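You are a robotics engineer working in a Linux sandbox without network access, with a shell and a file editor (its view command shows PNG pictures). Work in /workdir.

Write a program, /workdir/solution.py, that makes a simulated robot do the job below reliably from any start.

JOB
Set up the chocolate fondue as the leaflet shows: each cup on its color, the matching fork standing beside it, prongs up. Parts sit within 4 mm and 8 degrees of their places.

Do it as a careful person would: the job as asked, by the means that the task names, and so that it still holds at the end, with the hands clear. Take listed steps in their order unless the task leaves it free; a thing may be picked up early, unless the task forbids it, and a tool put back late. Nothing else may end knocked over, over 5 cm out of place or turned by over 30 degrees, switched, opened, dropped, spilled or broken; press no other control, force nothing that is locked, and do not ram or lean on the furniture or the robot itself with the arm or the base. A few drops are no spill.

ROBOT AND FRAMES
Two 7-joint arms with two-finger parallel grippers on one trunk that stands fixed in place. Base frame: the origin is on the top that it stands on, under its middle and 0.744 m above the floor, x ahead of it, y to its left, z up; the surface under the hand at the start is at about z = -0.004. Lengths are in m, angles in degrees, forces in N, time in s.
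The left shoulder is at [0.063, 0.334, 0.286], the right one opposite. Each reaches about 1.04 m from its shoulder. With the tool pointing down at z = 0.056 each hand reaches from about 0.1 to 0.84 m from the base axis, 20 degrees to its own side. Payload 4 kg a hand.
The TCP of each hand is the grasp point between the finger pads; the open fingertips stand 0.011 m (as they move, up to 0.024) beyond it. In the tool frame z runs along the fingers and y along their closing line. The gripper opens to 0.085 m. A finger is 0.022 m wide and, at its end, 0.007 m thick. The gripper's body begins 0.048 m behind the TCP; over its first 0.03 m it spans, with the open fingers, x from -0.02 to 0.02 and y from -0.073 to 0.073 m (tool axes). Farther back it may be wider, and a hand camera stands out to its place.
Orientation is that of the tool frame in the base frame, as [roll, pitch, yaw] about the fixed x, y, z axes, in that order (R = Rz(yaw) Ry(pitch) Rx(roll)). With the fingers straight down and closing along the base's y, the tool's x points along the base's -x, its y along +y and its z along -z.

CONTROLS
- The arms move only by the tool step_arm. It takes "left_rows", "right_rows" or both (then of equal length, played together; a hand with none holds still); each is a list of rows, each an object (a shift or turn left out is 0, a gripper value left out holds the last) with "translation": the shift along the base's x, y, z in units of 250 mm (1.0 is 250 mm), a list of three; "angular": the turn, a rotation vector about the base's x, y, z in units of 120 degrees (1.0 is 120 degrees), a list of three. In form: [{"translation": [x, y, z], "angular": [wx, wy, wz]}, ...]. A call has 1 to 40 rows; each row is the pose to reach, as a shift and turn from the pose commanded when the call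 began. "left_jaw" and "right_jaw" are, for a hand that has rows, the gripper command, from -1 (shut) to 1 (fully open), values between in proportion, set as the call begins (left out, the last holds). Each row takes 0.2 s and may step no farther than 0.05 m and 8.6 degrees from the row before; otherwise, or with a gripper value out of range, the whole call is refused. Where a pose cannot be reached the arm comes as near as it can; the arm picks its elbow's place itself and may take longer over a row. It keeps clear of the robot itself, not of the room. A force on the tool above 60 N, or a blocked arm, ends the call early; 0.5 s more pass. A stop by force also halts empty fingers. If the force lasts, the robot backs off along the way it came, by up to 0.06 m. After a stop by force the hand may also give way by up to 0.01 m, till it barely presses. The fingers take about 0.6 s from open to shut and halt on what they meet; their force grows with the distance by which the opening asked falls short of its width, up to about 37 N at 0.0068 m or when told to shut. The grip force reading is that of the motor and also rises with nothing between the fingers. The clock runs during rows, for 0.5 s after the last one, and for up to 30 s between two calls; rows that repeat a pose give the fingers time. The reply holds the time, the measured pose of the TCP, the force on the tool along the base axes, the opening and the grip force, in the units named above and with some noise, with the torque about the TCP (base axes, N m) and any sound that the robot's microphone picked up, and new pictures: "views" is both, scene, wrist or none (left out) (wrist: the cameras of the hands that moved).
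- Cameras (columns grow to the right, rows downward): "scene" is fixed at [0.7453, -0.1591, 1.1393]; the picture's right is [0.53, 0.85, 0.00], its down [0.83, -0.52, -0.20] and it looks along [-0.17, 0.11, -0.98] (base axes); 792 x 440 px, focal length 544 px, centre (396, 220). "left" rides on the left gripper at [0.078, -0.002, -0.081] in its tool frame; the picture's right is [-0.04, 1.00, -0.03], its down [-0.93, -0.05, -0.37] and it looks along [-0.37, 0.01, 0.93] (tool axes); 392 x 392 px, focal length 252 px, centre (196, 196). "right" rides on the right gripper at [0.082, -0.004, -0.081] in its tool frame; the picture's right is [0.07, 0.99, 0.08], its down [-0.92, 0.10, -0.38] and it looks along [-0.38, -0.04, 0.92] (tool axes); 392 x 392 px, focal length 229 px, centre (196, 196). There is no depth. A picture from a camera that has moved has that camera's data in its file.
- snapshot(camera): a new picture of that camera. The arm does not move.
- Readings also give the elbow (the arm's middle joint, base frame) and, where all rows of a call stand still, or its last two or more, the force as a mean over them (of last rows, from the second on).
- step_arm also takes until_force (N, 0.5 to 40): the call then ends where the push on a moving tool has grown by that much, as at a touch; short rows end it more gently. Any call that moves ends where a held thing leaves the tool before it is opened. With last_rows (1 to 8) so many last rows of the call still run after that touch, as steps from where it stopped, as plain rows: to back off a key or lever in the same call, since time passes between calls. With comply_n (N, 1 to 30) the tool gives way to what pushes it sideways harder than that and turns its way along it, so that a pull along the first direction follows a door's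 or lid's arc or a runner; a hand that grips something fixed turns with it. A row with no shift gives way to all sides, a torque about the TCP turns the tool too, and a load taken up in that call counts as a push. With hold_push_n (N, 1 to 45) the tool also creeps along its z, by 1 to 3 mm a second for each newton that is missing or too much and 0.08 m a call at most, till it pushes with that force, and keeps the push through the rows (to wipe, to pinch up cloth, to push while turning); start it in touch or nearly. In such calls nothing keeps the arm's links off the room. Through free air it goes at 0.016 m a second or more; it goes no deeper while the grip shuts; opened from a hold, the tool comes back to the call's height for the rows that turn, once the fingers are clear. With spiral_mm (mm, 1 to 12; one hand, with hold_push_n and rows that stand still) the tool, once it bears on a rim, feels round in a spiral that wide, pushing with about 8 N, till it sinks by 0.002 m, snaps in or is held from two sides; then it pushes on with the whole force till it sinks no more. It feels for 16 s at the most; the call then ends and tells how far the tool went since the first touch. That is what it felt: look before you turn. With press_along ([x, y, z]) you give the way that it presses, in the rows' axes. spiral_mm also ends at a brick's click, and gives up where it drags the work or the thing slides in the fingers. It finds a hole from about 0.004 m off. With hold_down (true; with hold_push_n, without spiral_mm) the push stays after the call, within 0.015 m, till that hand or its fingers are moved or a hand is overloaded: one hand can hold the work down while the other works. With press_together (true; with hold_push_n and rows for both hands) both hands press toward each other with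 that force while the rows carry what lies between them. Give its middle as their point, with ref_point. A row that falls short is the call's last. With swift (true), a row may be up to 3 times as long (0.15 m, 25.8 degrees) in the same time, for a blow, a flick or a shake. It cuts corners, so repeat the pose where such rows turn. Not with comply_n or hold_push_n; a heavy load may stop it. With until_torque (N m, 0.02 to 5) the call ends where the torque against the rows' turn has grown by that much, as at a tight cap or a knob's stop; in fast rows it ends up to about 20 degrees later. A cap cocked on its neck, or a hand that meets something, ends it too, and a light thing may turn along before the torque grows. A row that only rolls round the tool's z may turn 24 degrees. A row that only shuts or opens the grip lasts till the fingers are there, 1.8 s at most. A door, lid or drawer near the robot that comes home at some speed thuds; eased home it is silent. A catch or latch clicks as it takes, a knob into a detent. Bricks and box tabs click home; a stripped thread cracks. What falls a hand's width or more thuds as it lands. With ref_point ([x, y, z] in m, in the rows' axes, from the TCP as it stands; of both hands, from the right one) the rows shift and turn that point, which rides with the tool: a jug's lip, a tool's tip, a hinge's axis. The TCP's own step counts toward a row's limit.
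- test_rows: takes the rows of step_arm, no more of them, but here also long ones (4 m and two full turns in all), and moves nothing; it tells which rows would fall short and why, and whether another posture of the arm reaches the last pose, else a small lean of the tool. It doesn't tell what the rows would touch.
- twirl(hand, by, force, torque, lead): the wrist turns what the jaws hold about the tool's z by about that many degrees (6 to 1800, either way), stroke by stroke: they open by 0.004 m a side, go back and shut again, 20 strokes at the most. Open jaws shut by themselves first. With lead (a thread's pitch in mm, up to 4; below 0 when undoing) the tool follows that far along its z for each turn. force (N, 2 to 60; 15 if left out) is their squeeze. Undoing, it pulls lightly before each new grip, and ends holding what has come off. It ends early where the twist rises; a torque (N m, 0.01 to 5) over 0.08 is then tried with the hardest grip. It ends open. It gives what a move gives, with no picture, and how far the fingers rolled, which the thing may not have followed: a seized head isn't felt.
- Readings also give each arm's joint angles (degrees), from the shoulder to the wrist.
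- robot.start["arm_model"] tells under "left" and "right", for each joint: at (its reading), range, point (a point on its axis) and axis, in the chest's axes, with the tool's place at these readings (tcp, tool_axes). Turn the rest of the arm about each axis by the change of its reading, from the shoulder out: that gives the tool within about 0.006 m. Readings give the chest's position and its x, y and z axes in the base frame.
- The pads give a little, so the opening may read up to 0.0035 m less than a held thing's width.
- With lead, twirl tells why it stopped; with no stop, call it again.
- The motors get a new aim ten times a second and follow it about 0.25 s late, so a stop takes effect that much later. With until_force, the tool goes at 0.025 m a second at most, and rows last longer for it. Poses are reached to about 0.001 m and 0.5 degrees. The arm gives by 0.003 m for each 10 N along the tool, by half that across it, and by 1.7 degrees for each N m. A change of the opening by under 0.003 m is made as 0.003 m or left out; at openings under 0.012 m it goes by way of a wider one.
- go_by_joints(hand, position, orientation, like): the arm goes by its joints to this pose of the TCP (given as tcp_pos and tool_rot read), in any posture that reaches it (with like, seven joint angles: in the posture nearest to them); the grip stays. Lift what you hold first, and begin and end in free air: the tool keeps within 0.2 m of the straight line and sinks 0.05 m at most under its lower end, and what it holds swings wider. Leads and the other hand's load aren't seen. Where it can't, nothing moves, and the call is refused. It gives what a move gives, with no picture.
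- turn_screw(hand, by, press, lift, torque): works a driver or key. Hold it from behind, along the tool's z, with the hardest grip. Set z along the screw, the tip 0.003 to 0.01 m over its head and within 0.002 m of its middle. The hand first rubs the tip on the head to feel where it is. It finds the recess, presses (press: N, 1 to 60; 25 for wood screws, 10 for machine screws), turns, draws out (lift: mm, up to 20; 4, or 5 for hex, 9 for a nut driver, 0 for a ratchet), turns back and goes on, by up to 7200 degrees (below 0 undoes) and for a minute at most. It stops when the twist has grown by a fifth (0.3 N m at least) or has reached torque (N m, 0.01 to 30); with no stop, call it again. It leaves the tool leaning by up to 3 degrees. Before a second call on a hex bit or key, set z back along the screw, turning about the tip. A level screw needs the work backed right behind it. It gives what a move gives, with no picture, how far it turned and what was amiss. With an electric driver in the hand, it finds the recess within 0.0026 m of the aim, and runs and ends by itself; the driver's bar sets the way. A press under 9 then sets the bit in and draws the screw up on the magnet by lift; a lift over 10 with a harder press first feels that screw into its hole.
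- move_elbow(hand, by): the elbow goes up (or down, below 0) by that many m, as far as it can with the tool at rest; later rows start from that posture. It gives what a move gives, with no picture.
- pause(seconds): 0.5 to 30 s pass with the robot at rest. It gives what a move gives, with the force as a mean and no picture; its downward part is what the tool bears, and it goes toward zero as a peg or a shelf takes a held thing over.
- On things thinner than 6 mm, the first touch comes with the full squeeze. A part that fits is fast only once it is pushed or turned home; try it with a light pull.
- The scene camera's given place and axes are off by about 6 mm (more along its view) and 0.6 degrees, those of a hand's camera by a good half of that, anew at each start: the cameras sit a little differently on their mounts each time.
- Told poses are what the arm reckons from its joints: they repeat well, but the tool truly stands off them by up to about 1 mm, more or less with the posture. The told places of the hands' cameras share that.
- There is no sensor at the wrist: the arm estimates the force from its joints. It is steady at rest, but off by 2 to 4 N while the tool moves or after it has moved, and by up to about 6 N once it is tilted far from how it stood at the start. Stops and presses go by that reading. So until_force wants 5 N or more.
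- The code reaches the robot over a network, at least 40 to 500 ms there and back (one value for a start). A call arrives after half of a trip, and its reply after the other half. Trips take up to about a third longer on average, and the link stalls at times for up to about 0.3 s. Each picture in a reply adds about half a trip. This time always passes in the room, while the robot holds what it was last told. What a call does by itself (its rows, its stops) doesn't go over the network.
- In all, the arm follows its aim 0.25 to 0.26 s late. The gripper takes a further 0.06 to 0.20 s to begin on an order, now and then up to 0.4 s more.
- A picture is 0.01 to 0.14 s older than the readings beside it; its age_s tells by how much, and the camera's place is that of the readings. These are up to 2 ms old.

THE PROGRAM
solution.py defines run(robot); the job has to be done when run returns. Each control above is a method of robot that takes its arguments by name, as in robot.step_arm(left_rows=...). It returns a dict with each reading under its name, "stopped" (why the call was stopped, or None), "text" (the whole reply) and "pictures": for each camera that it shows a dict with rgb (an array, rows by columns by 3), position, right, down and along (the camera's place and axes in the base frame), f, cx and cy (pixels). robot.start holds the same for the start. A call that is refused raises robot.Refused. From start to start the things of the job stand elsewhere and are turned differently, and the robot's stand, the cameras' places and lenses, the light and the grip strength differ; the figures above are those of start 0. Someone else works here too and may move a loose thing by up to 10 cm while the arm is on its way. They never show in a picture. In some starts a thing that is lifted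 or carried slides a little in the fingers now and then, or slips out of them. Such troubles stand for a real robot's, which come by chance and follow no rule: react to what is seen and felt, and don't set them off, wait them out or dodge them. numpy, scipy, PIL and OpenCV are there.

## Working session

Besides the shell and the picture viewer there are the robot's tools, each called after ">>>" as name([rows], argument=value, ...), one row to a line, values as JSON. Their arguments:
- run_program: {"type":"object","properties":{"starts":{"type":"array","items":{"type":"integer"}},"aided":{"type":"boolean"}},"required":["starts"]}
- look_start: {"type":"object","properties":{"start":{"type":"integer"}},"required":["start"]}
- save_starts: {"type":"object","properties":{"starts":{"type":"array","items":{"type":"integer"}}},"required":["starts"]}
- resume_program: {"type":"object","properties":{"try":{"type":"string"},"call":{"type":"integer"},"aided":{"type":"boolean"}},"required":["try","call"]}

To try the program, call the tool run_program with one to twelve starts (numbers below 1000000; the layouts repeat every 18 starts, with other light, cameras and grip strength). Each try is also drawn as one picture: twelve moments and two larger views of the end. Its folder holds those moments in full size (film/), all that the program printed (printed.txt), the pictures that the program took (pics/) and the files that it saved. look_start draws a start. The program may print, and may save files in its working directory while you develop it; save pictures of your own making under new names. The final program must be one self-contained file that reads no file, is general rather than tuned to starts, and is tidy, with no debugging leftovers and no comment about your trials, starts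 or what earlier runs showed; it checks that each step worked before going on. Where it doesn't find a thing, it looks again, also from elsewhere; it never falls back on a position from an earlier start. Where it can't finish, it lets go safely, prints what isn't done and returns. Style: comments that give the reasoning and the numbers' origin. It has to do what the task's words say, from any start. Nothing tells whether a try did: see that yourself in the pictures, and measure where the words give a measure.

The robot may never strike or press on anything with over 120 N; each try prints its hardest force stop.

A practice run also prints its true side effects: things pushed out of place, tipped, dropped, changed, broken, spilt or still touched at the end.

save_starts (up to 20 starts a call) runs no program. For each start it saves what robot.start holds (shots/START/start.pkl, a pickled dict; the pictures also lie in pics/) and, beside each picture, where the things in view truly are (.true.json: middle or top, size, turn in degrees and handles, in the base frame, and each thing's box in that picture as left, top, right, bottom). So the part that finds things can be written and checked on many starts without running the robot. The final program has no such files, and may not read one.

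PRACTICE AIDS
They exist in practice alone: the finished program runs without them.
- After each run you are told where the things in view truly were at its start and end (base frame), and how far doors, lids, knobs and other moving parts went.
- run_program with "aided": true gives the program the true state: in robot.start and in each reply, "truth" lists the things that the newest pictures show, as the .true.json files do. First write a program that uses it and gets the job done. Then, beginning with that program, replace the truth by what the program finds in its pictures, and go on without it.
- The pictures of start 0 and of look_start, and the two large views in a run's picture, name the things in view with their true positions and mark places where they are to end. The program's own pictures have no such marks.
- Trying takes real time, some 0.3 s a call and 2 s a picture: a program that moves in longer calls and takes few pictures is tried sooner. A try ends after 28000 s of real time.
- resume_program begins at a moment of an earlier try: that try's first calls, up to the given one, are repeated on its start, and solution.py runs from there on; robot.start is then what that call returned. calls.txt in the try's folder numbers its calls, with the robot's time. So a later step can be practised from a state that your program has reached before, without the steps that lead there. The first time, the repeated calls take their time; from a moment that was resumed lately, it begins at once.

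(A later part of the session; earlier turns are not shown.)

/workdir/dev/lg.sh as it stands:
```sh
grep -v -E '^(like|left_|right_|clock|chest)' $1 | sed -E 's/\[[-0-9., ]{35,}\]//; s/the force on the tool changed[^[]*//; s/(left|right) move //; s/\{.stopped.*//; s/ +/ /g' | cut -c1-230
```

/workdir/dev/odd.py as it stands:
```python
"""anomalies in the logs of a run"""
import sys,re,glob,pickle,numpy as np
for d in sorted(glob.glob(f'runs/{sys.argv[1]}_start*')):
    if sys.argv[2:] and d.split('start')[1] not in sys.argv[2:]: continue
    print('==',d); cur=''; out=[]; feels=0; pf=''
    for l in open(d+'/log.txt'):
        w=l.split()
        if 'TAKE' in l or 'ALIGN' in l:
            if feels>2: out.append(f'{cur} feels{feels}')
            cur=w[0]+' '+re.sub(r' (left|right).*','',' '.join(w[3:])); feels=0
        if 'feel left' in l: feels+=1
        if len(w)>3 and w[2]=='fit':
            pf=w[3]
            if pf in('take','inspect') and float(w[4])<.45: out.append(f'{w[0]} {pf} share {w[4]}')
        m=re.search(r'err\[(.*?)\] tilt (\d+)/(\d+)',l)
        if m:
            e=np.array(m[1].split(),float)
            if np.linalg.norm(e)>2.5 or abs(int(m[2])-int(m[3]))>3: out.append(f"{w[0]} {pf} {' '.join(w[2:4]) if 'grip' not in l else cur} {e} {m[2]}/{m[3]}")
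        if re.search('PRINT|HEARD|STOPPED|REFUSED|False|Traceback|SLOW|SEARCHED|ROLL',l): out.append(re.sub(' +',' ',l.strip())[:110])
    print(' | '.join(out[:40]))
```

>>> run_program(starts=[50,51,52,53,72,55,56,57,58,59,60,61])

```text
start 50: the program ran to its end; ended at 1268 s after 713 calls; force stops 0; side effects: none; picture: runs/020_start50/film.png
truly, at the start (base frame, m): fondue board middle [0.478, 0.121, 0.007], turned 96.0 degrees; candle holder middle [0.512, 0.41, 0.008], turned -141.0 degrees; tea light middle [0.5, 0.466, 0.007], turned 68.0 degrees; stand post middle [0.47, 0.527, 0.04], turned -119.0 degrees; stand post middle [0.432, 0.515, 0.04], turned -74.0 degrees; stand post middle [0.445, 0.591, 0.04], turned -136.0 degrees; stand post middle [0.42, 0.553, 0.04], turned -136.0 degrees; pot rest middle [0.323, 0.488, 0.011], turned -72.0 degrees; fondue pot middle [0.374, 0.381, 0.029], turned -88.0 degrees; red dipping cup middle [0.55, 0.508, 0.017], turned 178.0 degrees; red fondue fork middle [0.506, -0.226, 0.005], turned -81.0 degrees; orange dipping cup middle [0.654, -0.183, 0.017], turned 142.0 degrees; orange fondue fork middle [0.477, -0.11, 0.005], turned 87.0 degrees; yellow dipping cup middle [0.529, 0.581, 0.017], turned 36.0 degrees; yellow fondue fork middle [0.519, -0.304, 0.005], turned -81.0 degrees; green dipping cup middle [0.663, -0.265, 0.017], turned 127.0 degrees
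truly, at the end (base frame, m): fondue board middle [0.478, 0.121, 0.007], turned 96.0 degrees; candle holder middle [0.477, 0.121, 0.021], turned -120.0 degrees; stand post middle [0.43, 0.16, 0.044], turned -158.0 degrees; stand post middle [0.517, 0.17, 0.044], turned -127.0 degrees; pot rest middle [0.477, 0.121, 0.078], turned -174.0 degrees; fondue pot middle [0.501, 0.126, 0.104], turned 101.0 degrees; red dipping cup middle [0.429, 0.008, 0.03], turned 64.0 degrees; red fondue fork middle [0.433, -0.038, 0.092], turned 96.0 degrees; orange dipping cup middle [0.49, 0.015, 0.03], turned 120.0 degrees; orange fondue fork middle [0.494, -0.031, 0.092], turned -84.0 degrees; yellow dipping cup middle [0.551, 0.022, 0.03], turned -18.0 degrees; yellow fondue fork middle [0.556, -0.025, 0.092], turned -84.0 degrees; green dipping cup middle [0.406, 0.22, 0.03], turned 163.0 degrees; green fondue fork middle [0.4, 0.267, 0.092], turned -83.0 degrees; blue dipping cup middle [0.466, 0.227, 0.03], turned 98.0 degrees; blue fondue fork middle [0.46, 0.273, 0.092], turned -84.0 degrees
400 blue fork: it does not go in
713 The fondue is set up.
calls 713 clock 1267.8 cpu 165

start 51: the program ran to its end; ended at 986 s after 535 calls; force stops 0; side effects: none; picture: runs/020_start51/film.png
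truly, at the start (base frame, m): fondue board middle [0.478, 0.026, 0.009], turned 89.0 degrees; candle holder middle [0.572, 0.295, 0.01], turned -163.0 degrees; tea light middle [0.554, 0.371, 0.009], turned -135.0 degrees; stand post middle [0.597, 0.428, 0.043], turned -115.0 degrees; stand post middle [0.535, 0.404, 0.043], turned 114.0 degrees; stand post middle [0.568, 0.479, 0.043], turned -62.0 degrees; stand post middle [0.518, 0.493, 0.043], turned -55.0 degrees; pot rest middle [0.423, 0.432, 0.013], turned -82.0 degrees; fondue pot middle [0.451, 0.311, 0.032], turned -110.0 degrees; red dipping cup middle [0.645, 0.408, 0.019], turned -77.0 degrees; red fondue fork middle [0.453, -0.32, 0.007], turned -93.0 degrees; orange dipping cup middle [0.591, -0.319, 0.019], turned 0.0 degrees; orange fondue fork middle [0.461, -0.21, 0.007], turned 85.0 degrees; yellow dipping cup middle [0.646, 0.488, 0.019], turned -155.0 degrees; yellow fondue fork middle [0.449, -0.394, 0.007], turned -93.0 degrees; green dipping cup middle [0.629, -0.39, 0.019], turned -142.0 degrees
truly, at the end (base frame, m): fondue board middle [0.478, 0.026, 0.009], turned 89.0 degrees; stand post middle [0.523, -0.021, 0.047], turned 53.0 degrees; stand post middle [0.525, 0.071, 0.047], turned -108.0 degrees; pot rest middle [0.478, 0.027, 0.083], turned 179.0 degrees; fondue pot middle [0.503, 0.027, 0.11], turned 90.0 degrees; red dipping cup middle [0.411, -0.083, 0.033], turned -79.0 degrees; red fondue fork middle [0.412, -0.132, 0.098], turned -91.0 degrees; orange dipping cup middle [0.475, -0.085, 0.033], turned 28.0 degrees; orange fondue fork middle [0.475, -0.134, 0.098], turned -91.0 degrees; yellow dipping cup middle [0.539, -0.087, 0.033], turned 174.0 degrees; yellow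 fondue fork middle [0.538, -0.136, 0.098], turned -91.0 degrees; green dipping cup middle [0.418, 0.139, 0.033], turned -84.0 degrees; green fondue fork middle [0.418, 0.188, 0.098], turned -91.0 degrees; blue dipping cup middle [0.482, 0.137, 0.033], turned 119.0 degrees; blue fondue fork middle [0.482, 0.187, 0.098], turned 89.0 degrees; purple dipping cup middle [0.545, 0.136, 0.033], turned -60.0 degrees
535 The fondue is set up.
calls 535 clock 985.7 cpu 136

start 52: the program ran to its end; ended at 1259 s after 600 calls; force stops 0; side effects: none; picture: runs/020_start52/film.png
truly, at the start (base frame, m): fondue board middle [0.503, 0.059, 0.006], turned 84.0 degrees; candle holder middle [0.577, 0.328, 0.006], turned -65.0 degrees; tea light middle [0.596, 0.388, 0.006], turned 126.0 degrees; stand post middle [0.608, 0.423, 0.038], turned 6.0 degrees; stand post middle [0.568, 0.428, 0.038], turned 153.0 degrees; stand post middle [0.613, 0.463, 0.038], turned 21.0 degrees; stand post middle [0.549, 0.478, 0.038], turned 116.0 degrees; pot rest middle [0.466, 0.458, 0.01], turned 81.0 degrees; fondue pot middle [0.471, 0.335, 0.028], turned -134.0 degrees; red dipping cup middle [0.653, 0.376, 0.016], turned 59.0 degrees; red fondue fork middle [0.443, -0.319, 0.004], turned -95.0 degrees; orange dipping cup middle [0.622, -0.318, 0.016], turned -70.0 degrees; orange fondue fork middle [0.454, -0.202, 0.004], turned 84.0 degrees; yellow dipping cup middle [0.67, 0.455, 0.016], turned 99.0 degrees; yellow fondue fork middle [0.436, -0.4, 0.004], turned -95.0 degrees; green dipping cup middle [0.602, -0.384, 0.016], turned -161.0 degrees
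truly, at the end (base frame, m): fondue board middle [0.503, 0.059, 0.006], turned 84.0 degrees; candle holder middle [0.503, 0.059, 0.02], turned -132.0 degrees; tea light middle [0.504, 0.058, 0.028], turned 15.0 degrees; stand post middle [0.608, 0.423, 0.038], turned 6.0 degrees; stand post middle [0.543, 0.01, 0.042], turned 117.0 degrees; stand post middle [0.464, 0.108, 0.042], turned -91.0 degrees; stand post middle [0.455, 0.02, 0.042], turned 65.0 degrees; pot rest middle [0.466, 0.458, 0.01], turned 81.0 degrees; fondue pot middle [0.471, 0.335, 0.028], turned -134.0 degrees; red dipping cup middle [0.43, -0.042, 0.029], turned 56.0 degrees; red fondue fork middle [0.443, -0.319, 0.004], turned -95.0 degrees; orange dipping cup middle [0.492, -0.048, 0.029], turned -106.0 degrees; orange fondue fork middle [0.454, -0.202, 0.004], turned 84.0 degrees; yellow dipping cup middle [0.554, -0.055, 0.029], turned 63.0 degrees; yellow fondue fork middle [0.436, -0.4, 0.004], turned -95.0 degrees; green dipping cup middle [0.454, 0.173, 0.029], turned -106.0 degrees
271 post: it is no longer where it was
317 post: there was no room for the fingers
363 post: there was no room for the fingers
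423 post: there was no room for the fingers
480 post: there was no room for the fingers
528 post: there was no room for the fingers
597 post: there was no room for the fingers
600 Not done: post, rest, pot, blue fork, orange fork, purple fork, green fork, yellow fork, red fork
calls 600 clock 1259.3 cpu 544

start 53: the program ran to its end; ended at 1081 s after 529 calls; force stops 0; side effects: none; picture: runs/020_start53/film.png
truly, at the start (base frame, m): fondue board middle [0.51, 0.079, 0.003], turned 95.0 degrees; candle holder middle [0.531, 0.366, 0.003], turned -3.0 degrees; tea light middle [0.498, 0.413, 0.003], turned -8.0 degrees; stand post middle [0.499, 0.487, 0.036], turned -102.0 degrees; stand post middle [0.461, 0.472, 0.036], turned 109.0 degrees; stand post middle [0.484, 0.525, 0.036], turned -150.0 degrees; stand post middle [0.434, 0.53, 0.036], turned 87.0 degrees; pot rest middle [0.356, 0.448, 0.007], turned -69.0 degrees; fondue pot middle [0.418, 0.321, 0.025], turned -62.0 degrees; red dipping cup middle [0.58, 0.482, 0.013], turned 118.0 degrees; red fondue fork middle [0.507, -0.287, 0.001], turned -82.0 degrees; orange dipping cup middle [0.653, -0.233, 0.013], turned -106.0 degrees; orange fondue fork middle [0.481, -0.167, 0.001], turned 106.0 degrees; yellow dipping cup middle [0.547, 0.535, 0.013], turned 70.0 degrees; yellow fondue fork middle [0.518, -0.367, 0.001], turned -82.0 degrees; green dipping cup middle [0.669, -0.339, 0.013], turned -62.0 degrees
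truly, at the end (base frame, m): fondue board middle [0.51, 0.079, 0.003], turned 95.0 degrees; stand post middle [0.559, 0.038, 0.04], turned 140.0 degrees; stand post middle [0.551, 0.128, 0.04], turned 32.0 degrees; pot rest middle [0.511, 0.078, 0.075], turned 5.0 degrees; fondue pot middle [0.536, 0.08, 0.102], turned 95.0 degrees; red dipping cup middle [0.457, -0.035, 0.027], turned 106.0 degrees; red fondue fork middle [0.462, -0.083, 0.09], turned 95.0 degrees; orange dipping cup middle [0.519, -0.03, 0.027], turned -56.0 degrees; orange fondue fork middle [0.523, -0.078, 0.09], turned -85.0 degrees; yellow dipping cup middle [0.583, -0.025, 0.027], turned 30.0 degrees; yellow fondue fork middle [0.586, -0.073, 0.09], turned 95.0 degrees; green dipping cup middle [0.44, 0.182, 0.027], turned -14.0 degrees; green fondue fork middle [0.435, 0.231, 0.09], turned 95.0 degrees; blue dipping cup middle [0.502, 0.188, 0.027], turned -90.0 degrees; blue fondue fork middle [0.497, 0.235, 0.09], turned 95.0 degrees; purple dipping cup middle [0.564, 0.193, 0.027], turned 101.0 degrees
529 The fondue is set up.
calls 529 clock 1080.6 cpu 98

start 72: the program ran to its end; ended at 1240 s after 667 calls; force stops 0; side effects: none; picture: runs/020_start72/film.png
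truly, at the start (base frame, m): fondue board middle [0.512, -0.063, 0.007], turned -24.0 degrees; candle holder middle [0.53, 0.091, 0.004], turned 85.0 degrees; tea light middle [0.597, 0.061, 0.004], turned 54.0 degrees; stand post middle [0.596, 0.295, 0.04], turned 171.0 degrees; stand post middle [0.557, 0.303, 0.04], turned 159.0 degrees; stand post middle [0.593, 0.361, 0.04], turned -64.0 degrees; stand post middle [0.545, 0.347, 0.04], turned -121.0 degrees; pot rest middle [0.459, 0.339, 0.011], turned -102.0 degrees; fondue pot middle [0.46, 0.209, 0.029], turned -109.0 degrees; red dipping cup middle [0.636, 0.243, 0.017], turned 45.0 degrees; red fondue fork middle [0.404, -0.41, 0.006], turned -103.0 degrees; orange dipping cup middle [0.566, -0.438, 0.017], turned -83.0 degrees; orange fondue fork middle [0.433, -0.292, 0.006], turned 71.0 degrees; yellow dipping cup middle [0.665, 0.319, 0.017], turned 39.0 degrees; yellow fondue fork middle [0.387, -0.484, 0.006], turned -103.0 degrees; green dipping cup middle [0.555, -0.515, 0.017], turned 15.0 degrees
truly, at the end (base frame, m): fondue board middle [0.512, -0.063, 0.007], turned -24.0 degrees; stand post middle [0.49, -0.005, 0.044], turned -91.0 degrees; stand post middle [0.454, -0.085, 0.044], turned -130.0 degrees; pot rest middle [0.512, -0.063, 0.078], turned 156.0 degrees; fondue pot middle [0.502, -0.084, 0.104], turned -25.0 degrees; red dipping cup middle [0.439, 0.036, 0.03], turned 67.0 degrees; red fondue fork middle [0.396, 0.054, 0.092], turned -23.0 degrees; orange dipping cup middle [0.416, -0.02, 0.03], turned 25.0 degrees; orange fondue fork middle [0.372, -0.002, 0.092], turned -24.0 degrees; yellow dipping cup middle [0.391, -0.076, 0.03], turned -46.0 degrees; yellow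 fondue fork middle [0.348, -0.057, 0.092], turned 156.0 degrees; green dipping cup middle [0.634, -0.049, 0.03], turned 52.0 degrees; green fondue fork middle [0.677, -0.068, 0.092], turned -24.0 degrees; blue dipping cup middle [0.61, -0.106, 0.03], turned 169.0 degrees; blue fondue fork middle [0.653, -0.124, 0.092], turned 156.0 degrees; purple dipping cup middle [0.585, -0.161, 0.03], turned -158.0 degrees
95 orange cup: the fingers met something
667 The fondue is set up.
calls 667 clock 1239.9 cpu 190

start 55: the program ran to its end; ended at 972 s after 520 calls; force stops 0; side effects: none; picture: runs/020_start55/film.png
truly, at the start (base frame, m): fondue board middle [0.437, 0.044, 0.004], turned 102.0 degrees; candle holder middle [0.599, 0.212, 0.001], turned 126.0 degrees; tea light middle [0.473, 0.383, 0.004], turned -114.0 degrees; stand post middle [0.475, 0.428, 0.036], turned -134.0 degrees; stand post middle [0.437, 0.417, 0.036], turned -7.0 degrees; stand post middle [0.464, 0.466, 0.036], turned 149.0 degrees; stand post middle [0.403, 0.442, 0.036], turned 139.0 degrees; pot rest middle [0.334, 0.405, 0.008], turned -74.0 degrees; fondue pot middle [0.369, 0.294, 0.026], turned 133.0 degrees; red dipping cup middle [0.562, 0.402, 0.014], turned 22.0 degrees; red fondue fork middle [0.549, -0.313, 0.003], turned -88.0 degrees; orange dipping cup middle [0.696, -0.296, 0.014], turned -35.0 degrees; orange fondue fork middle [0.551, -0.194, 0.003], turned 91.0 degrees; yellow dipping cup middle [0.515, 0.485, 0.014], turned -169.0 degrees; yellow fondue fork middle [0.552, -0.39, 0.003], turned -88.0 degrees; green dipping cup middle [0.7, -0.37, 0.014], turned -14.0 degrees
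truly, at the end (base frame, m): fondue board middle [0.437, 0.044, 0.004], turned 102.0 degrees; stand post middle [0.47, 0.096, 0.04], turned 178.0 degrees; pot rest middle [0.438, 0.044, 0.074], turned 102.0 degrees; fondue pot middle [0.461, 0.05, 0.099], turned 104.0 degrees; red dipping cup middle [0.4, -0.071, 0.027], turned -71.0 degrees; red fondue fork middle [0.41, -0.116, 0.088], turned -78.0 degrees; orange dipping cup middle [0.459, -0.058, 0.027], turned -52.0 degrees; orange fondue fork middle [0.469, -0.104, 0.088], turned -78.0 degrees; yellow dipping cup middle [0.518, -0.046, 0.027], turned 174.0 degrees; yellow fondue fork middle [0.528, -0.091, 0.088], turned 102.0 degrees; green dipping cup middle [0.357, 0.135, 0.027], turned 88.0 degrees; green fondue fork middle [0.346, 0.181, 0.088], turned 102.0 degrees; blue dipping cup middle [0.415, 0.147, 0.027], turned -145.0 degrees; blue fondue fork middle [0.406, 0.193, 0.088], turned 102.0 degrees; purple dipping cup middle [0.474, 0.16, 0.027], turned 99.0 degrees; purple fondue fork middle [0.465, 0.205, 0.088], turned -78.0 degrees
520 The fondue is set up.
calls 520 clock 972.2 cpu 98

start 56: the program ran to its end; ended at 1300 s after 645 calls; force stops 0; side effects: none; picture: runs/020_start56/film.png
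truly, at the start (base frame, m): fondue board middle [0.465, 0.021, 0.008], turned 86.0 degrees; candle holder middle [0.553, 0.275, 0.008], turned -102.0 degrees; tea light middle [0.545, 0.355, 0.008], turned -70.0 degrees; stand post middle [0.571, 0.413, 0.04], turned -120.0 degrees; stand post middle [0.506, 0.404, 0.04], turned -50.0 degrees; stand post middle [0.572, 0.453, 0.04], turned 133.0 degrees; stand post middle [0.53, 0.476, 0.04], turned 171.0 degrees; pot rest middle [0.422, 0.426, 0.011], turned -173.0 degrees; fondue pot middle [0.442, 0.31, 0.03], turned -91.0 degrees; red dipping cup middle [0.624, 0.369, 0.017], turned -58.0 degrees; red fondue fork middle [0.469, -0.326, 0.006], turned -93.0 degrees; orange dipping cup middle [0.64, -0.305, 0.018], turned 143.0 degrees; orange fondue fork middle [0.467, -0.213, 0.006], turned -92.0 degrees; yellow dipping cup middle [0.641, 0.44, 0.017], turned -14.0 degrees; yellow fondue fork middle [0.465, -0.406, 0.006], turned -93.0 degrees; green dipping cup middle [0.641, -0.39, 0.018], turned -39.0 degrees
truly, at the end (base frame, m): fondue board middle [0.465, 0.021, 0.008], turned 86.0 degrees; candle holder middle [0.465, 0.021, 0.022], turned -138.0 degrees; tea light middle [0.465, 0.021, 0.03], turned -119.0 degrees; stand post middle [0.512, 0.063, 0.044], turned -170.0 degrees; stand post middle [0.424, 0.069, 0.044], turned 40.0 degrees; stand post middle [0.506, -0.026, 0.044], turned 122.0 degrees; pot rest middle [0.465, 0.023, 0.079], turned 86.0 degrees; fondue pot middle [0.489, 0.02, 0.105], turned 87.0 degrees; red dipping cup middle [0.396, -0.082, 0.031], turned -49.0 degrees; red fondue fork middle [0.393, -0.129, 0.093], turned -94.0 degrees; orange dipping cup middle [0.457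, -0.086, 0.031], turned 121.0 degrees; orange fondue fork middle [0.454, -0.133, 0.093], turned 86.0 degrees; yellow dipping cup middle [0.518, -0.091, 0.031], turned -28.0 degrees; yellow fondue fork middle [0.515, -0.139, 0.093], turned -94.0 degrees; green dipping cup middle [0.412, 0.133, 0.031], turned 20.0 degrees; green fondue fork middle [0.415, 0.181, 0.093], turned -94.0 degrees
125 green cup: it is no longer where it was
190 blue cup: it is not to be found
645 The fondue is set up.
calls 645 clock 1299.6 cpu 224

start 57: the program ran to its end; ended at 1280 s after 592 calls; force stops 0; side effects: none; picture: runs/020_start57/film.png
truly, at the start (base frame, m): fondue board middle [0.443, -0.083, 0.01], turned 99.0 degrees; candle holder middle [0.566, 0.194, 0.01], turned -4.0 degrees; tea light middle [0.564, 0.256, 0.01], turned 120.0 degrees; stand post middle [0.573, 0.308, 0.042], turned 48.0 degrees; stand post middle [0.511, 0.299, 0.042], turned -97.0 degrees; stand post middle [0.573, 0.347, 0.042], turned -117.0 degrees; stand post middle [0.513, 0.335, 0.042], turned 118.0 degrees; pot rest middle [0.431, 0.324, 0.013], turned 0.0 degrees; fondue pot middle [0.439, 0.205, 0.031], turned -99.0 degrees; red dipping cup middle [0.643, 0.269, 0.019], turned -68.0 degrees; red fondue fork middle [0.408, -0.432, 0.008], turned -92.0 degrees; orange dipping cup middle [0.575, -0.407, 0.02], turned 21.0 degrees; orange fondue fork middle [0.419, -0.313, 0.008], turned 85.0 degrees; yellow dipping cup middle [0.645, 0.329, 0.019], turned 46.0 degrees; yellow fondue fork middle [0.405, -0.508, 0.008], turned -92.0 degrees; green dipping cup middle [0.588, -0.498, 0.02], turned -77.0 degrees
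truly, at the end (base frame, m): fondue board middle [0.443, -0.083, 0.01], turned 99.0 degrees; stand post middle [0.407, -0.132, 0.045], turned 57.0 degrees; stand post middle [0.393, -0.047, 0.045], turned -168.0 degrees; pot rest middle [0.443, -0.083, 0.079], turned -171.0 degrees; fondue pot middle [0.465, -0.081, 0.104], turned 98.0 degrees; red dipping cup middle [0.4, -0.196, 0.032], turned -44.0 degrees; red fondue fork middle [0.407, -0.241, 0.093], turned -81.0 degrees; orange dipping cup middle [0.46, -0.187, 0.032], turned -15.0 degrees; orange fondue fork middle [0.467, -0.232, 0.093], turned -81.0 degrees; yellow dipping cup middle [0.519, -0.177, 0.032], turned 39.0 degrees; yellow fondue fork middle [0.526, -0.223, 0.093], turned -81.0 degrees; green dipping cup middle [0.367, 0.011, 0.032], turned -8.0 degrees; green fondue fork middle [0.36, 0.057, 0.093], turned 99.0 degrees; blue dipping cup middle [0.427, 0.02, 0.032], turned -128.0 degrees; blue fondue fork middle [0.419, 0.066, 0.093], turned 99.0 degrees; purple dipping cup middle [0.486, 0.029, 0.032], turned -176.0 degrees
592 The fondue is set up.
calls 592 clock 1279.7 cpu 116

start 58: the program ran to its end; ended at 988 s after 558 calls; force stops 0; side effects: none; picture: runs/020_start58/film.png
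truly, at the start (base frame, m): fondue board middle [0.564, -0.076, 0.005], turned 79.0 degrees; candle holder middle [0.572, 0.184, 0.005], turned -33.0 degrees; tea light middle [0.594, 0.231, 0.005], turned -54.0 degrees; stand post middle [0.624, 0.291, 0.036], turned -76.0 degrees; stand post middle [0.586, 0.301, 0.036], turned 121.0 degrees; stand post middle [0.635, 0.328, 0.036], turned -114.0 degrees; stand post middle [0.597, 0.339, 0.036], turned -82.0 degrees; pot rest middle [0.486, 0.344, 0.008], turned -99.0 degrees; fondue pot middle [0.459, 0.241, 0.026], turned -123.0 degrees; red dipping cup middle [0.662, 0.233, 0.014], turned 67.0 degrees; red fondue fork middle [0.443, -0.421, 0.003], turned -95.0 degrees; orange dipping cup middle [0.6, -0.424, 0.015], turned -17.0 degrees; orange fondue fork middle [0.452, -0.317, 0.003], turned 87.0 degrees; yellow dipping cup middle [0.707, 0.306, 0.014], turned -166.0 degrees; yellow fondue fork middle [0.436, -0.494, 0.003], turned -95.0 degrees; green dipping cup middle [0.602, -0.484, 0.015], turned -60.0 degrees
truly, at the end (base frame, m): fondue board middle [0.564, -0.076, 0.005], turned 79.0 degrees; stand post middle [0.614, -0.041, 0.04], turned 95.0 degrees; stand post middle [0.598, -0.126, 0.04], turned -155.0 degrees; pot rest middle [0.564, -0.076, 0.073], turned 79.0 degrees; fondue pot middle [0.588, -0.079, 0.098], turned 81.0 degrees; red dipping cup middle [0.486, -0.166, 0.027], turned 88.0 degrees; red fondue fork middle [0.478, -0.212, 0.087], turned 79.0 degrees; orange dipping cup middle [0.545, -0.178, 0.027], turned 47.0 degrees; orange fondue fork middle [0.536, -0.223, 0.087], turned -101.0 degrees; yellow dipping cup middle [0.603, -0.19, 0.027], turned 139.0 degrees; yellow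 fondue fork middle [0.594, -0.233, 0.087], turned -101.0 degrees; green dipping cup middle [0.525, 0.038, 0.027], turned -10.0 degrees; green fondue fork middle [0.533, 0.082, 0.087], turned 79.0 degrees; blue dipping cup middle [0.583, 0.026, 0.027], turned 51.0 degrees; blue fondue fork middle [0.592, 0.071, 0.087], turned 79.0 degrees; purple dipping cup middle [0.642, 0.014, 0.027], turned 62.0 degrees
558 The fondue is set up.
calls 558 clock 988.4 cpu 97

start 59: the program ran to its end; ended at 1068 s after 577 calls; force stops 0; side effects: none; picture: runs/020_start59/film.png
truly, at the start (base frame, m): fondue board middle [0.462, -0.02, 0.004], turned 87.0 degrees; candle holder middle [0.545, 0.243, 0.005], turned 90.0 degrees; tea light middle [0.565, 0.305, 0.004], turned 95.0 degrees; stand post middle [0.593, 0.363, 0.038], turned 108.0 degrees; stand post middle [0.552, 0.371, 0.038], turned -112.0 degrees; stand post middle [0.601, 0.404, 0.038], turned 28.0 degrees; stand post middle [0.559, 0.412, 0.038], turned -143.0 degrees; pot rest middle [0.448, 0.408, 0.008], turned -101.0 degrees; fondue pot middle [0.425, 0.272, 0.027], turned -97.0 degrees; red dipping cup middle [0.657, 0.317, 0.015], turned 91.0 degrees; red fondue fork middle [0.456, -0.37, 0.003], turned -96.0 degrees; orange dipping cup middle [0.619, -0.355, 0.015], turned -50.0 degrees; orange fondue fork middle [0.467, -0.258, 0.003], turned 92.0 degrees; yellow dipping cup middle [0.675, 0.376, 0.015], turned 18.0 degrees; yellow fondue fork middle [0.448, -0.443, 0.003], turned -96.0 degrees; green dipping cup middle [0.616, -0.443, 0.015], turned 9.0 degrees
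truly, at the end (base frame, m): fondue board middle [0.463, -0.02, 0.004], turned 87.0 degrees; stand post middle [0.419, 0.028, 0.042], turned 15.0 degrees; stand post middle [0.511, 0.023, 0.042], turned -19.0 degrees; stand post middle [0.506, -0.069, 0.042], turned 169.0 degrees; pot rest middle [0.462, -0.02, 0.078], turned 177.0 degrees; fondue pot middle [0.488, -0.022, 0.105], turned 87.0 degrees; red dipping cup middle [0.392, -0.128, 0.029], turned -2.0 degrees; red fondue fork middle [0.389, -0.177, 0.093], turned -93.0 degrees; orange dipping cup middle [0.457, -0.131, 0.029], turned 8.0 degrees; orange fondue fork middle [0.455, -0.181, 0.093], turned -93.0 degrees; yellow dipping cup middle [0.52, -0.135, 0.029], turned -1.0 degrees; yellow fondue fork middle [0.518, -0.185, 0.093], turned -93.0 degrees; green dipping cup middle [0.405, 0.095, 0.029], turned 81.0 degrees; green fondue fork middle [0.408, 0.143, 0.093], turned -93.0 degrees; blue dipping cup middle [0.469, 0.091, 0.029], turned -129.0 degrees; blue fondue fork middle [0.471, 0.14, 0.093], turned 87.0 degrees
577 The fondue is set up.
calls 577 clock 1067.8 cpu 111

start 60: the program ran to its end; ended at 4254 s after 1850 calls; force stops 0; side effects: none; picture: runs/020_start60/film.png
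truly, at the start (base frame, m): fondue board middle [0.532, -0.088, 0.003], turned 173.0 degrees; candle holder middle [0.543, 0.17, 0.003], turned 68.0 degrees; tea light middle [0.427, 0.08, -0.001], turned 7.0 degrees; stand post middle [0.573, 0.28, 0.034], turned 56.0 degrees; stand post middle [0.509, 0.298, 0.034], turned -20.0 degrees; stand post middle [0.579, 0.341, 0.034], turned 92.0 degrees; stand post middle [0.521, 0.361, 0.034], turned -35.0 degrees; pot rest middle [0.436, 0.352, 0.006], turned -104.0 degrees; fondue pot middle [0.441, 0.236, 0.024], turned -109.0 degrees; red dipping cup middle [0.634, 0.244, 0.012], turned 130.0 degrees; red fondue fork middle [0.465, -0.416, 0.001], turned -95.0 degrees; orange dipping cup middle [0.633, -0.417, 0.012], turned 15.0 degrees; orange fondue fork middle [0.485, -0.297, 0.001], turned -95.0 degrees; yellow dipping cup middle [0.642, 0.313, 0.012], turned 155.0 degrees; yellow fondue fork middle [0.458, -0.49, 0.001], turned -95.0 degrees; green dipping cup middle [0.637, -0.483, 0.012], turned -127.0 degrees
truly, at the end (base frame, m): fondue board middle [0.531, -0.086, 0.003], turned 172.0 degrees; stand post middle [0.58, -0.049, 0.038], turned 34.0 degrees; stand post middle [0.494, -0.038, 0.038], turned -93.0 degrees; pot rest middle [0.532, -0.087, 0.072], turned 82.0 degrees; fondue pot middle [0.535, -0.063, 0.097], turned 173.0 degrees; red dipping cup middle [0.627, -0.159, 0.025], turned 152.0 degrees; red fondue fork middle [0.673, -0.166, 0.086], turned 172.0 degrees; orange dipping cup middle [0.635, -0.1, 0.025], turned 127.0 degrees; orange fondue fork middle [0.681, -0.106, 0.086], turned -8.0 degrees; yellow dipping cup middle [0.643, -0.042, 0.025], turned 88.0 degrees; yellow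 fondue fork middle [0.689, -0.047, 0.086], turned -7.0 degrees; green dipping cup middle [0.415, -0.134, 0.029], turned -21.0 degrees; green fondue fork middle [0.365, -0.131, 0.086], turned 172.0 degrees; blue dipping cup middle [0.419, -0.076, 0.031], turned 118.0 degrees; blue fondue fork middle [0.376, -0.059, 0.086], turned -7.0 degrees; purple dipping cup middle [0.436, -0.014, 0.025], turned -3.0 degrees
143 blue cup: it is no longer where it was
343 rest: stopped (left hand): the held thing left the tool; the commanded pose is now the measured one
655 blue cup: no hand can take it
736 blue cup: held like this it can't be put there
807 blue cup: the fingers met something
959 blue cup: it does not go in
1027 blue fork: it is not to be found
1086 blue fork: it is not to be found
1168 blue cup: the fingers met something
1251 blue cup: the fingers met something
1309 blue cup: the fingers met something
1522 blue cup: it does not go in
1711 green cup: it does not go in
1738 green cup: the board is not to be found
1765 green cup: the board is not to be found
1792 green cup: the board is not to be found
1819 green cup: the board is not to be found
1848 green cup: the board is not to be found
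1850 Not done: green cup, blue cup, purple cup, pot, orange fork, blue fork, yellow fork, red fork, purple fork, green fork
calls 1850 clock 4254.1 cpu 1161

start 61: the program ran to its end; ended at 2084 s after 917 calls; force stops 0; side effects: none; picture: runs/020_start61/film.png
truly, at the start (base frame, m): fondue board middle [0.507, -0.116, 0.005], turned 176.0 degrees; candle holder middle [0.524, 0.225, 0.005], turned 99.0 degrees; tea light middle [0.525, 0.288, 0.005], turned 175.0 degrees; stand post middle [0.552, 0.349, 0.037], turned -124.0 degrees; stand post middle [0.514, 0.357, 0.037], turned 125.0 degrees; stand post middle [0.56, 0.388, 0.037], turned 99.0 degrees; stand post middle [0.502, 0.398, 0.037], turned -120.0 degrees; pot rest middle [0.418, 0.392, 0.009], turned -104.0 degrees; fondue pot middle [0.427, 0.28, 0.026], turned -128.0 degrees; red dipping cup middle [0.599, 0.309, 0.014], turned -63.0 degrees; red fondue fork middle [0.42, -0.39, 0.003], turned -93.0 degrees; orange dipping cup middle [0.601, -0.365, 0.014], turned 61.0 degrees; orange fondue fork middle [0.437, -0.271, 0.003], turned 87.0 degrees; yellow dipping cup middle [0.607, 0.37, 0.014], turned -108.0 degrees; yellow fondue fork middle [0.417, -0.469, 0.003], turned -93.0 degrees; green dipping cup middle [0.591, -0.452, 0.014], turned 25.0 degrees
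truly, at the end (base frame, m): fondue board middle [0.507, -0.116, 0.005], turned 176.0 degrees; pot rest middle [0.508, -0.116, 0.074], turned 86.0 degrees; fondue pot middle [0.509, -0.093, 0.099], turned 176.0 degrees; red dipping cup middle [0.607, -0.183, 0.027], turned -38.0 degrees; red fondue fork middle [0.652, -0.185, 0.088], turned 176.0 degrees; orange dipping cup middle [0.612, -0.122, 0.027], turned 87.0 degrees; orange fondue fork middle [0.656, -0.126, 0.088], turned 176.0 degrees; yellow dipping cup middle [0.616, -0.063, 0.027], turned 173.0 degrees; yellow fondue fork middle [0.66, -0.066, 0.088], turned -4.0 degrees; green dipping cup middle [0.4, -0.168, 0.027], turned 64.0 degrees; green fondue fork middle [0.353, -0.164, 0.088], turned 176.0 degrees; blue dipping cup middle [0.404, -0.109, 0.027], turned 57.0 degrees; blue fondue fork middle [0.359, -0.106, 0.088], turned -4.0 degrees; purple dipping cup middle [0.409, -0.049, 0.027], turned 38.0 degrees; purple fondue fork middle [0.363, -0.045, 0.088], turned -4.0 degrees; fork tray middle [0.469, -0.373, 0.0], turned 87.0 degrees
538 orange cup: no hand can take it
596 orange cup: no hand can take it
656 orange cup: the fingers met something
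725 orange cup: the fingers met something
793 orange cup: the fingers met something
850 orange cup: the fingers met something
913 orange cup: the fingers met something
917 Not done: orange cup, yellow cup, blue fork
calls 917 clock 2083.7 cpu 934
```

```bash
cd /workdir
python3 dev/odd.py 020 50 51 52 53 72 55 56 57 58 59 61 | cut -c1-1500
```

```text
== runs/020_start50
221 inspect share 0.41 | 239 inspect share 0.31 | 273 inspect share 0.32 | 400 653 PRINT blue fork: it does not go in | 436 732 SEARCHED blue fork [ 0.563 -0.256 0.006] | 307 blue fork feels23 | 662 1157 inspect purple cup False 0.84 | 713 1268 PRINT The fondue is set up.
== runs/020_start51
240 inspect share 0.37 | 535 986 PRINT The fondue is set up.
== runs/020_start52
89 take share 0.42 | 271 take share 0.00 | 271 475 PRINT post: it is no longer where it was | 306 555 SEARCHED post [0.486 0.512 0.004] | 317 582 ROLL | 317 582 PRINT post: there was no room for the fingers | 352 669 SEARCHED post [0.476 0.513 0.004] | 363 694 ROLL | 363 694 PRINT post: there was no room for the fingers | 401 790 SEARCHED post [0.477 0.513 0.004] | 423 838 ROLL | 423 838 PRINT post: there was no room for the fingers | 458 922 SEARCHED post [0.475 0.513 0.004] | 480 969 ROLL | 480 969 PRINT post: there was no room for the fingers | 517 1059 SEARCHED post [0.476 0.513 0.004] | 528 1087 ROLL | 528 1087 PRINT post: there was no room for the fingers | 563 1174 SEARCHED post [0.483 0.512 0.004] | 597 1247 ROLL | 597 1247 PRINT post: there was no room for the fingers | 600 1259 PRINT Not done: post, rest, pot, blue fork, orange fork, purple fork, green fork, yellow fork, red fo
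== runs/020_start53
242 inspect share 0.42 | 529 1081 PRINT The fondue is set up.
== runs/020_start55
223 inspect share 0.38 | 241 inspect share 0.36 | 258 inspect share 0.35 | 275 inspect share 0.38 | 520 972 PRINT The fondue is set up.
== runs/020_start56
125 take share 0.00 | 125 257 PRINT green cup: it is no longer where it was | 161 342 SEARCHED green cup [ 0.625 -0.332 0.018] | 190 422 PRINT blue cup: it is not to be found | 228 514 SEARCHED blue cup [0.631 0.173 0.014] | 339 inspect share 0.38 | 391 inspect share 0.41 | 645 1300 PRINT The fondue is set up.
== runs/020_start57
241 inspect share 0.42 | 275 inspect share 0.34 | 294 pot feels3 | 592 1280 PRINT The fondue is set up.
== runs/020_start58
293 inspect share 0.44 | 357 purple fork feels9 | 558 988 PRINT The fondue is set up.
== runs/020_start59
243 inspect share 0.25 | 292 inspect share 0.29 | 302 inspect share 0.37 | 577 1068 PRINT The fondue is set up.
== runs/020_start61
219 inspect share 0.42 | 345 inspect share 0.35 | 418 inspect share 0.25 | 538 939 inspect orange cup False 0.81 | 538 939 PRINT orange cup: no hand can take it | 574 1024 SEARCHED orange cup [ 0.612 -0.121 0.031] | 596 1098 inspect yellow cup False 0.97 | 596 1098 PRINT orange cup: no hand can take it | 634 1197 SEARCHED orange cup [ 0.613 -0.122 0.033] | 656 1293 PRINT orange cup: the fingers met something | 692 1369 SEARCHED orange cup [ 0.611 -0.122 0.037] | 714 1443 inspect blue fork False 0.87 | 721 take share 0.43 | 725 1496 PRINT orange cup: the fingers met something | 762 1576 SEARCHED orange cup [ 0.611 -0.122 0.037] | 793 1696 PRINT orange cup: the fingers met something | 830 1779 SEARCHED orange cup [ 0.611 -0.123 0.033] | 850 1876 PRINT orange cup: the fingers met something | 891 1972 SEARCHED orange cup [ 0.611 -0.122 0.036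] | 909 take share 0.39 | 913 2075 PRINT orange cup: the fingers met something | 917 2084 PRINT Not done: orange cup, yellow cup, blue fork
== runs/020_start72
95 198 PRINT orange cup: the fingers met something | 132 283 SEARCHED orange cup [ 0.566 -0.39 0.018] | 498 red fork feels12 | 667 1240 PRINT The fondue is set up.
```

```bash
cd /workdir && lg(){ awk -v a=$2 -v b=$3 '$1>=a && $1<=b' runs/${1/_/_start}/log.txt | cut -c1-130; }; declare -f lg > dev/lg.sh; lg 020_52 0 70 | grep -E "post|block"; lg 020_52 205 320 | grep -vE "cup|fork|fit_board" | head -70
```

```text
  66   120   find post [0.78, 0.58, 0.57, 0.49, 0.47, 0.46] [0.548 0.478 0.039]
  66   120   find block [0.6, 0.43, 0.35] [0.59  0.446 0.005]
 207   377   fit inspect 0.82 v1 [-0.4 -0.1 -0.2] [ 0.6  0.8 -0.2]
 207   377   inspect tea light True 0.17
 207   377 TAKE post left [0.548 0.478 0.038] tilt 0
 210   382   fit take 0.63 v1 [ 0. -0. -0.] [0. 0. 0.]
 212   387   feel left -0.2 [0.1 0. ]
 213   388   shut 0.0112 43.5
 214   389   took 0.0112
 219   396   fit check_grip 0.75 v1 [0.3 0.1 0.4] [-0.  -0.1 -0. ]
 219   396   fit check_grip 0.79 v1 [-2.6  0.   4.1] [ 0.   0.6 -0. ]
 219   396     grip 0.0112 
 221   400   feel left 6.4 [-0.2  0.6]
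 224   403   fit inspect 0.63 v1 [ 0.1 -0.6 -0.3] [0.3 0.3 0. ]
 224   403   inspect post True 0.12
 224   403 TAKE post left [0.567 0.428 0.038] tilt 0
 227   407   fit take 0.53 v1 [-0.2  0.   0. ] [ 0.  0. -0.]
 229   412   feel left -0.3 [ 0.2 -0.3]
 230   413   shut 0.0115 44.0
 231   414   took 0.0115
 236   420   fit check_grip 0.57 v1 [0.1 0.3 0.3] [-0.  -0.1 -0. ]
 236   420   fit check_grip 0.64 v1 [-5.4  0.2  6.2] [-0.   1.7  0. ]
 236   420     grip 0.0115 
 238   425   feel left 6.5 [-0.1  0.4]
 239   426   shut 0.028 0.1
 241   427   fit inspect 0.48 v1 [-2.8  2.5  0.7] [ 0.7 -0.  -0. ]
 251   445   fit inspect 0.56 v3 [ 0.2 -0.7  0. ] [-0.6  0.3 -0. ]
 251   445   inspect post True 0.19
 251   445 TAKE post left [0.612 0.463 0.038] tilt 0
 254   450   fit take 0.58 v1 [ 1.1  0.5 -0. ] [ 0.  0. -0.]
 256   455   feel left -0.7 [-0.  -0.2]
 257   456   shut 0.0112 44.0
 258   457   took 0.0112
 263   464   fit check_grip 0.78 v1 [-0.1  0.4  0.2] [-0.1 -0.2  0. ]
 263   464   fit check_grip 0.78 v1 [-4.9  0.2  5.1] [-0.   0.9  0. ]
 263   464     grip 0.0112 
 265   469   feel left 6.7 [ 0.3 -0.1]
 268   472   fit inspect 0.63 v1 [-0.5  0.1 -0.1] [ 0.3  0.1 -0.1]
 268   472   inspect post True 0.11
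 268   472 TAKE post left [0.608 0.43  0.038] tilt 0
 271   475   fit take 0.00 v1 [-0.   0.1  0. ] [0. 0. 0.]
 271   475 PRINT post: it is no longer where it was
 295   506 FIND_BOARD
 295   506   find rest [0.68, 0.2, 0.2] [0.466 0.457 0.008]
 295   506   find pot [0.79, 0.35, 0.31] [0.488 0.318 0.027]
 295   506   find post [0.6, 0.21, 0.19, 0.17, 0.16, 0.16] [0.608 0.423 0.038]
 295   506   find tray [0.48, 0.46, 0.43] [ 0.483 -0.292  0.001]
 295   506   tray 0.88 [0.15643259 0.12343259 0.        ] [ 0.49  -0.303 -0.006]
 295   506   find tray [0.7, 0.46, 0.46] [ 0.549  0.386 -0.   ]
 295   506   tray 0.73 [0.14943259 0.11193259 0.        ] [ 0.549  0.386 -0.006]
 295   506   find block [0.84, 0.31, 0.26] [0.59  0.446 0.005]
 295   506 SEARCH post
 306   555 SEARCHED post [0.486 0.512 0.004] 
 317   582 FIND_BOARD
 317   582   fit inspect 0.66 v3 [ 0.4 -0.3 -0.1] [ 0.4 -0.1 -0. ]
 317   582   fit inspect 0.58 v3 [-0.1  0.1 -0.2] [ 0.3 -1.1  0.1]
 317   582   fit inspect 0.70 v3 [0.7 0.4 1.6] [ 0.6 -1.   0. ]
 317   582   fit inspect 0.75 v3 [-0.4 -0.2  0.7] [ 0.  -0.3 -0.2]
 317   582   fit inspect 0.72 v3 [ 0.5 -0.5  1.1] [ 0.4  0.1 -0.2]
 317   582   fit inspect 0.68 v3 [-0.5 -0.3  1.3] [-0.1  0.2 -0.4]
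 317   582   fit inspect 0.87 v3 [ 1.1 -0.6  1.2] [-0.9 -0.7  0.4]
 317   582   inspect tea light True 0.42
 317   582   fit inspect 0.61 v3 [ 0.5 -0.4  0.3] [-0.8 -0.5  0.1]
 317   582   inspect post True 0.1
 317   582   fit inspect 0.60 v3 [ 0.7  1.1 -0.6] [ 0.7 -0.   0. ]
 317   582   inspect post True 0.21
 317   582   fit inspect 0.63 v3 [ 0.4 -0.4 -0.2] [-0.1  0.4  0. ]
 317   582   inspect post True 0.11
 317   582 ROLL
 317   582 PRINT post: there was no room for the fingers
```

View /workdir/runs/020_start52/film.png

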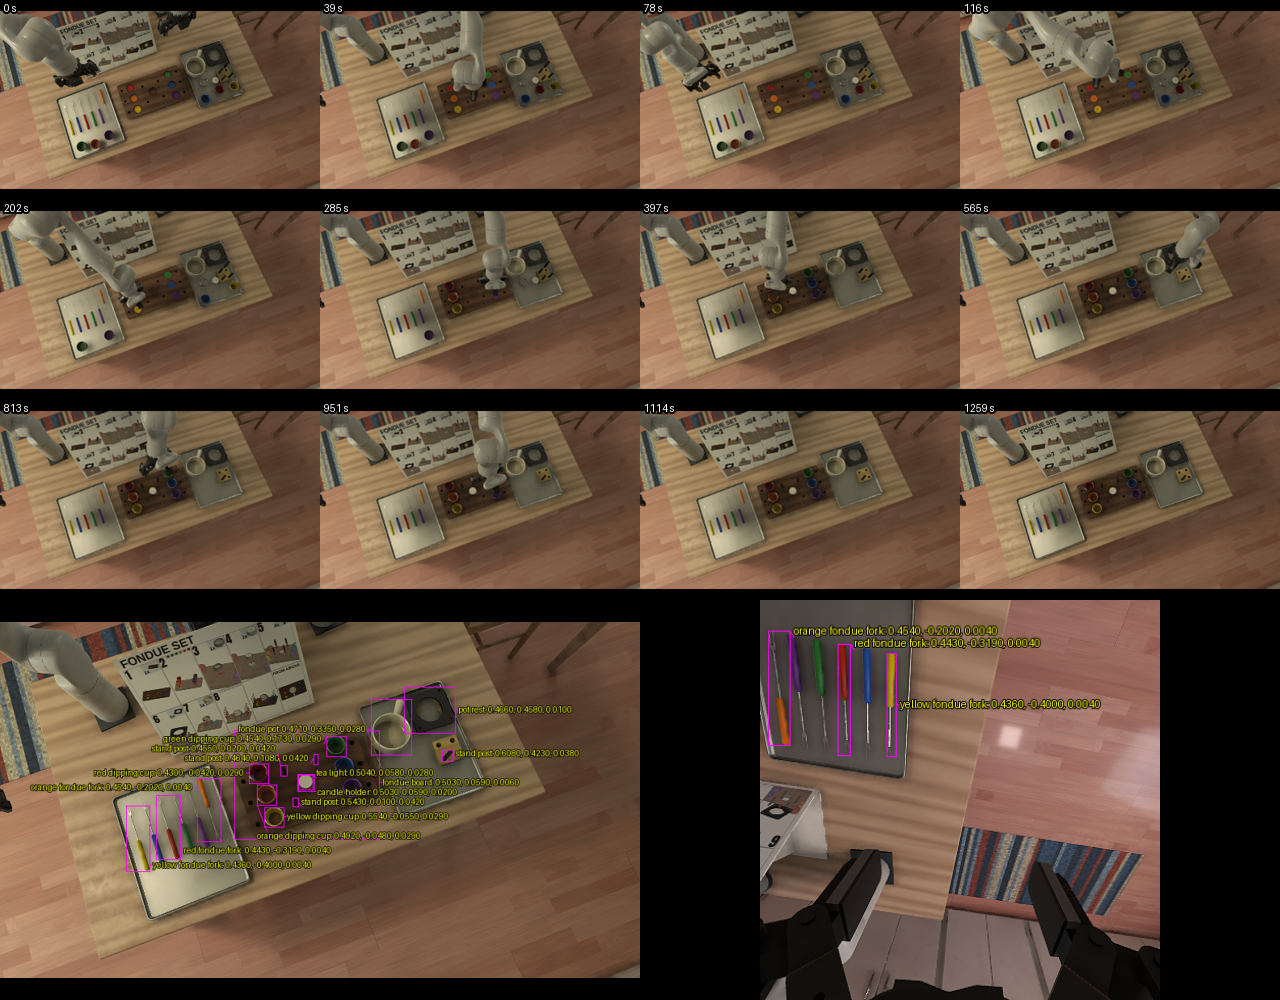

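```bash
cd /workdir && . dev/lg.sh; lg 020_50 307 400 | grep -v "feel left 2[0-9]" | head -50; echo; lg 020_58 357 395| head -32; echo; lg 020_72 498 550 | head -36
```

```text
 307   535   fit inspect 0.80 v1 [ 0.1 -0.2  0.2] [ 0.3  0.3 -1.2]
 307   535   fit inspect 0.62 v1 [-0.  -0.1  0.2] [ 0.1  0.  -0.3]
 307   535   inspect pot True 0.16
 307   535 TAKE blue fork left [ 0.562 -0.257  0.005] tilt 34
 308   537   shut 0.026 0.1
 312   546   fit take 0.86 v1 [-0.4  0.1 -0. ] [-0.   0.   0.9]
 312   546   fit take 0.89 v1 [-0.1 -0.1  0. ] [-0.  -0.   0.5]
 314   552   feel left -0.4 [ 0.2 -0.1]
 315   553   shut 0.0112 35.7
 316   554   took 0.0112
 322   565   fit check_grip 0.82 v1 [-0.2 -0.1  0. ] [ 0.1 -0.1 -0.1]
 322   565   fit check_grip 0.82 v1 [ 0.5 -0.1  1.5] [ 0.  -1.6 -0.1]
 322   565     grip 0.0112 
 322   565   fit fit_board 0.80 v1 [ 0.   0.2 -0. ] [ 0.  0. -0.]
 327   570   fit check_grip 0.81 v1 [0.4 0.4 0. ] [-0.   0.2 -0.1]
 327   570   fit check_grip 0.83 v1 [3.1 0.4 0.7] [-0.  -2.6 -0. ]
 327   570     grip 0.0112 
 327   570   fit fit_board 0.78 v1 [ 0.1 -0.   0. ] [ 0.  0. -0.]
 350   593   fit check_grip 0.80 v1 [ 0.4 -0.1  0.2] [ 0.   0.2 -0. ]
 350   593   fit check_grip 0.80 v1 [-0.2  0.   2.8] [ 0.   1.1 -0. ]
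 350   593     grip 0.0112 
 350   593   fit fit_board 0.76 v1 [ 0.   0.1 -0.2] [0. 0. 0.]
 390   636 SET_DOWN [ 0.601 -0.251  0.005]
 396   646   fit check_grip 0.83 v1 [-0.1  0.2  0. ] [ 0.  -0.1 -0.1]
 396   646   fit check_grip 0.86 v1 [2.1 0.1 0.6] [ 0.  -2.9 -0. ]
 396   646     grip 0.0112 
 398   650   feel left 6.3 [0.2 0.9]
 400   653 PRINT blue fork: it does not go in

 357   629   fit inspect 0.70 v1 [ 0.  -0.5 -0. ] [0.1 0.4 0. ]
 357   629   fit inspect 0.78 v1 [-0.1  0.2 -0. ] [ 0.6  0.3 -0. ]
 357   629   inspect orange fork True 0.18
 357   629 TAKE purple fork right [ 0.398 -0.341  0.003] tilt 45
 362   640   fit take 0.67 v1 [-1.3 -0.3  0. ] [-0.   0.   0.3]
 362   640   fit take 0.72 v1 [-0.1 -0.1 -0. ] [-0. -0.  0.]
 364   645   feel left 0.4 [ 0. -0.]
 365   646   shut 0.0112 35.6
 366   647   took 0.0112
 372   658   fit check_grip 0.33 v1 [-0.3 -0.  -0.2] [-0. -0. -0.]
 372   658   fit check_grip 0.52 v1 [-0.2 -0.2 -1.4] [ 0.   2.3 -0. ]
 372   658     grip 0.0109 
 372   658   fit fit_board 0.76 v1 [-0.3  0.   0. ] [ 0.  0. -0.]
 374   661   feel left 24.1 [-0.1 -0.1]
 377   663   fit check_grip 0.51 v1 [-0.3 -0.2 -0.2] [-0.1  0.5 -0.1]
 377   663   fit check_grip 0.56 v1 [ 0.4  0.  -1.1] [-0.  2.  0.]
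 377   663     grip 0.0109 
 377   663   fit fit_board 0.78 v1 [-0.  -0.   0.1] [ 0.   0.  -0.1]
 379   666   feel left 24.1 [ 0.6 -0.3]
 382   669   feel left 24.2 [0.4 0.3]
 385   672   feel left 24.5 [ 0.4 -0.2]
 388   676   feel left 24.1 [ 0.8 -0.1]
 391   679   feel left 24.0 [0.  0.2]
 394   682   feel left 23.9 [-0.4 -0.7]

 498   946 TAKE red fork left [ 0.403 -0.421  0.005] tilt 34
 505   962   fit take 0.90 v1 [-0.  -0.7  0. ] [ 0.  -0.  -0.1]
 505   962   fit take 0.68 v1 [-0.  0.  0.] [-0.   0.   0.1]
 507   968   feel left -0.2 [-1.3  0.7]
 508   969   shut 0.0112 35.4
 509   970   took 0.0112
 518   989   fit check_grip 0.86 v1 [-0.1 -0.2  0. ] [-0.  -0.   0.1]
 518   989   fit check_grip 0.88 v1 [-2.1 -0.2  1.8] [-0.   0.7  0.1]
 518   989     grip 0.0112 
 518   989   fit fit_board 0.80 v1 [-0.3  0.2 -0.1] [ 0.  0. -0.]
 520   992   feel left 24.8 [ 0.2 -0.1]
 523   993   fit check_grip 0.87 v1 [-0.3 -0.1 -0. ] [-0.  -0.1  0.1]
 523   993   fit check_grip 0.89 v1 [-1.8 -0.   1.5] [-0.  -0.1  0.1]
 523   993     grip 0.0112 
 523   993   fit fit_board 0.79 v1 [-0.3  0.   0. ] [0. 0. 0.]
 525   996   feel left 24.7 [0.  0.6]
 528  1000   feel left 25.0 [-0.2 -0.5]
 531  1003   feel left 24.8 [-0.1  0. ]
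 534  1006   feel left 24.9 [0.  0.1]
 537  1009   feel left 25.0 [-0.4  0. ]
 540  1012   feel left 25.0 [ 0.3 -0.3]
 543  1015   feel left 24.9 [0.2 0. ]
 546  1017   fit check_grip 0.87 v1 [-0.2  0.4  0. ] [-0.  -0.1 -0. ]
 546  1017   fit check_grip 0.88 v1 [0.8 0.4 0.2] [-0. -2. -0.]
 546  1017     grip 0.0112 
 546  1017   fit fit_board 0.79 v1 [-0.1  0.3 -0.1] [ 0.  0. -0.]
 548  1020   feel left 25.0 [0.4 0.2]
```

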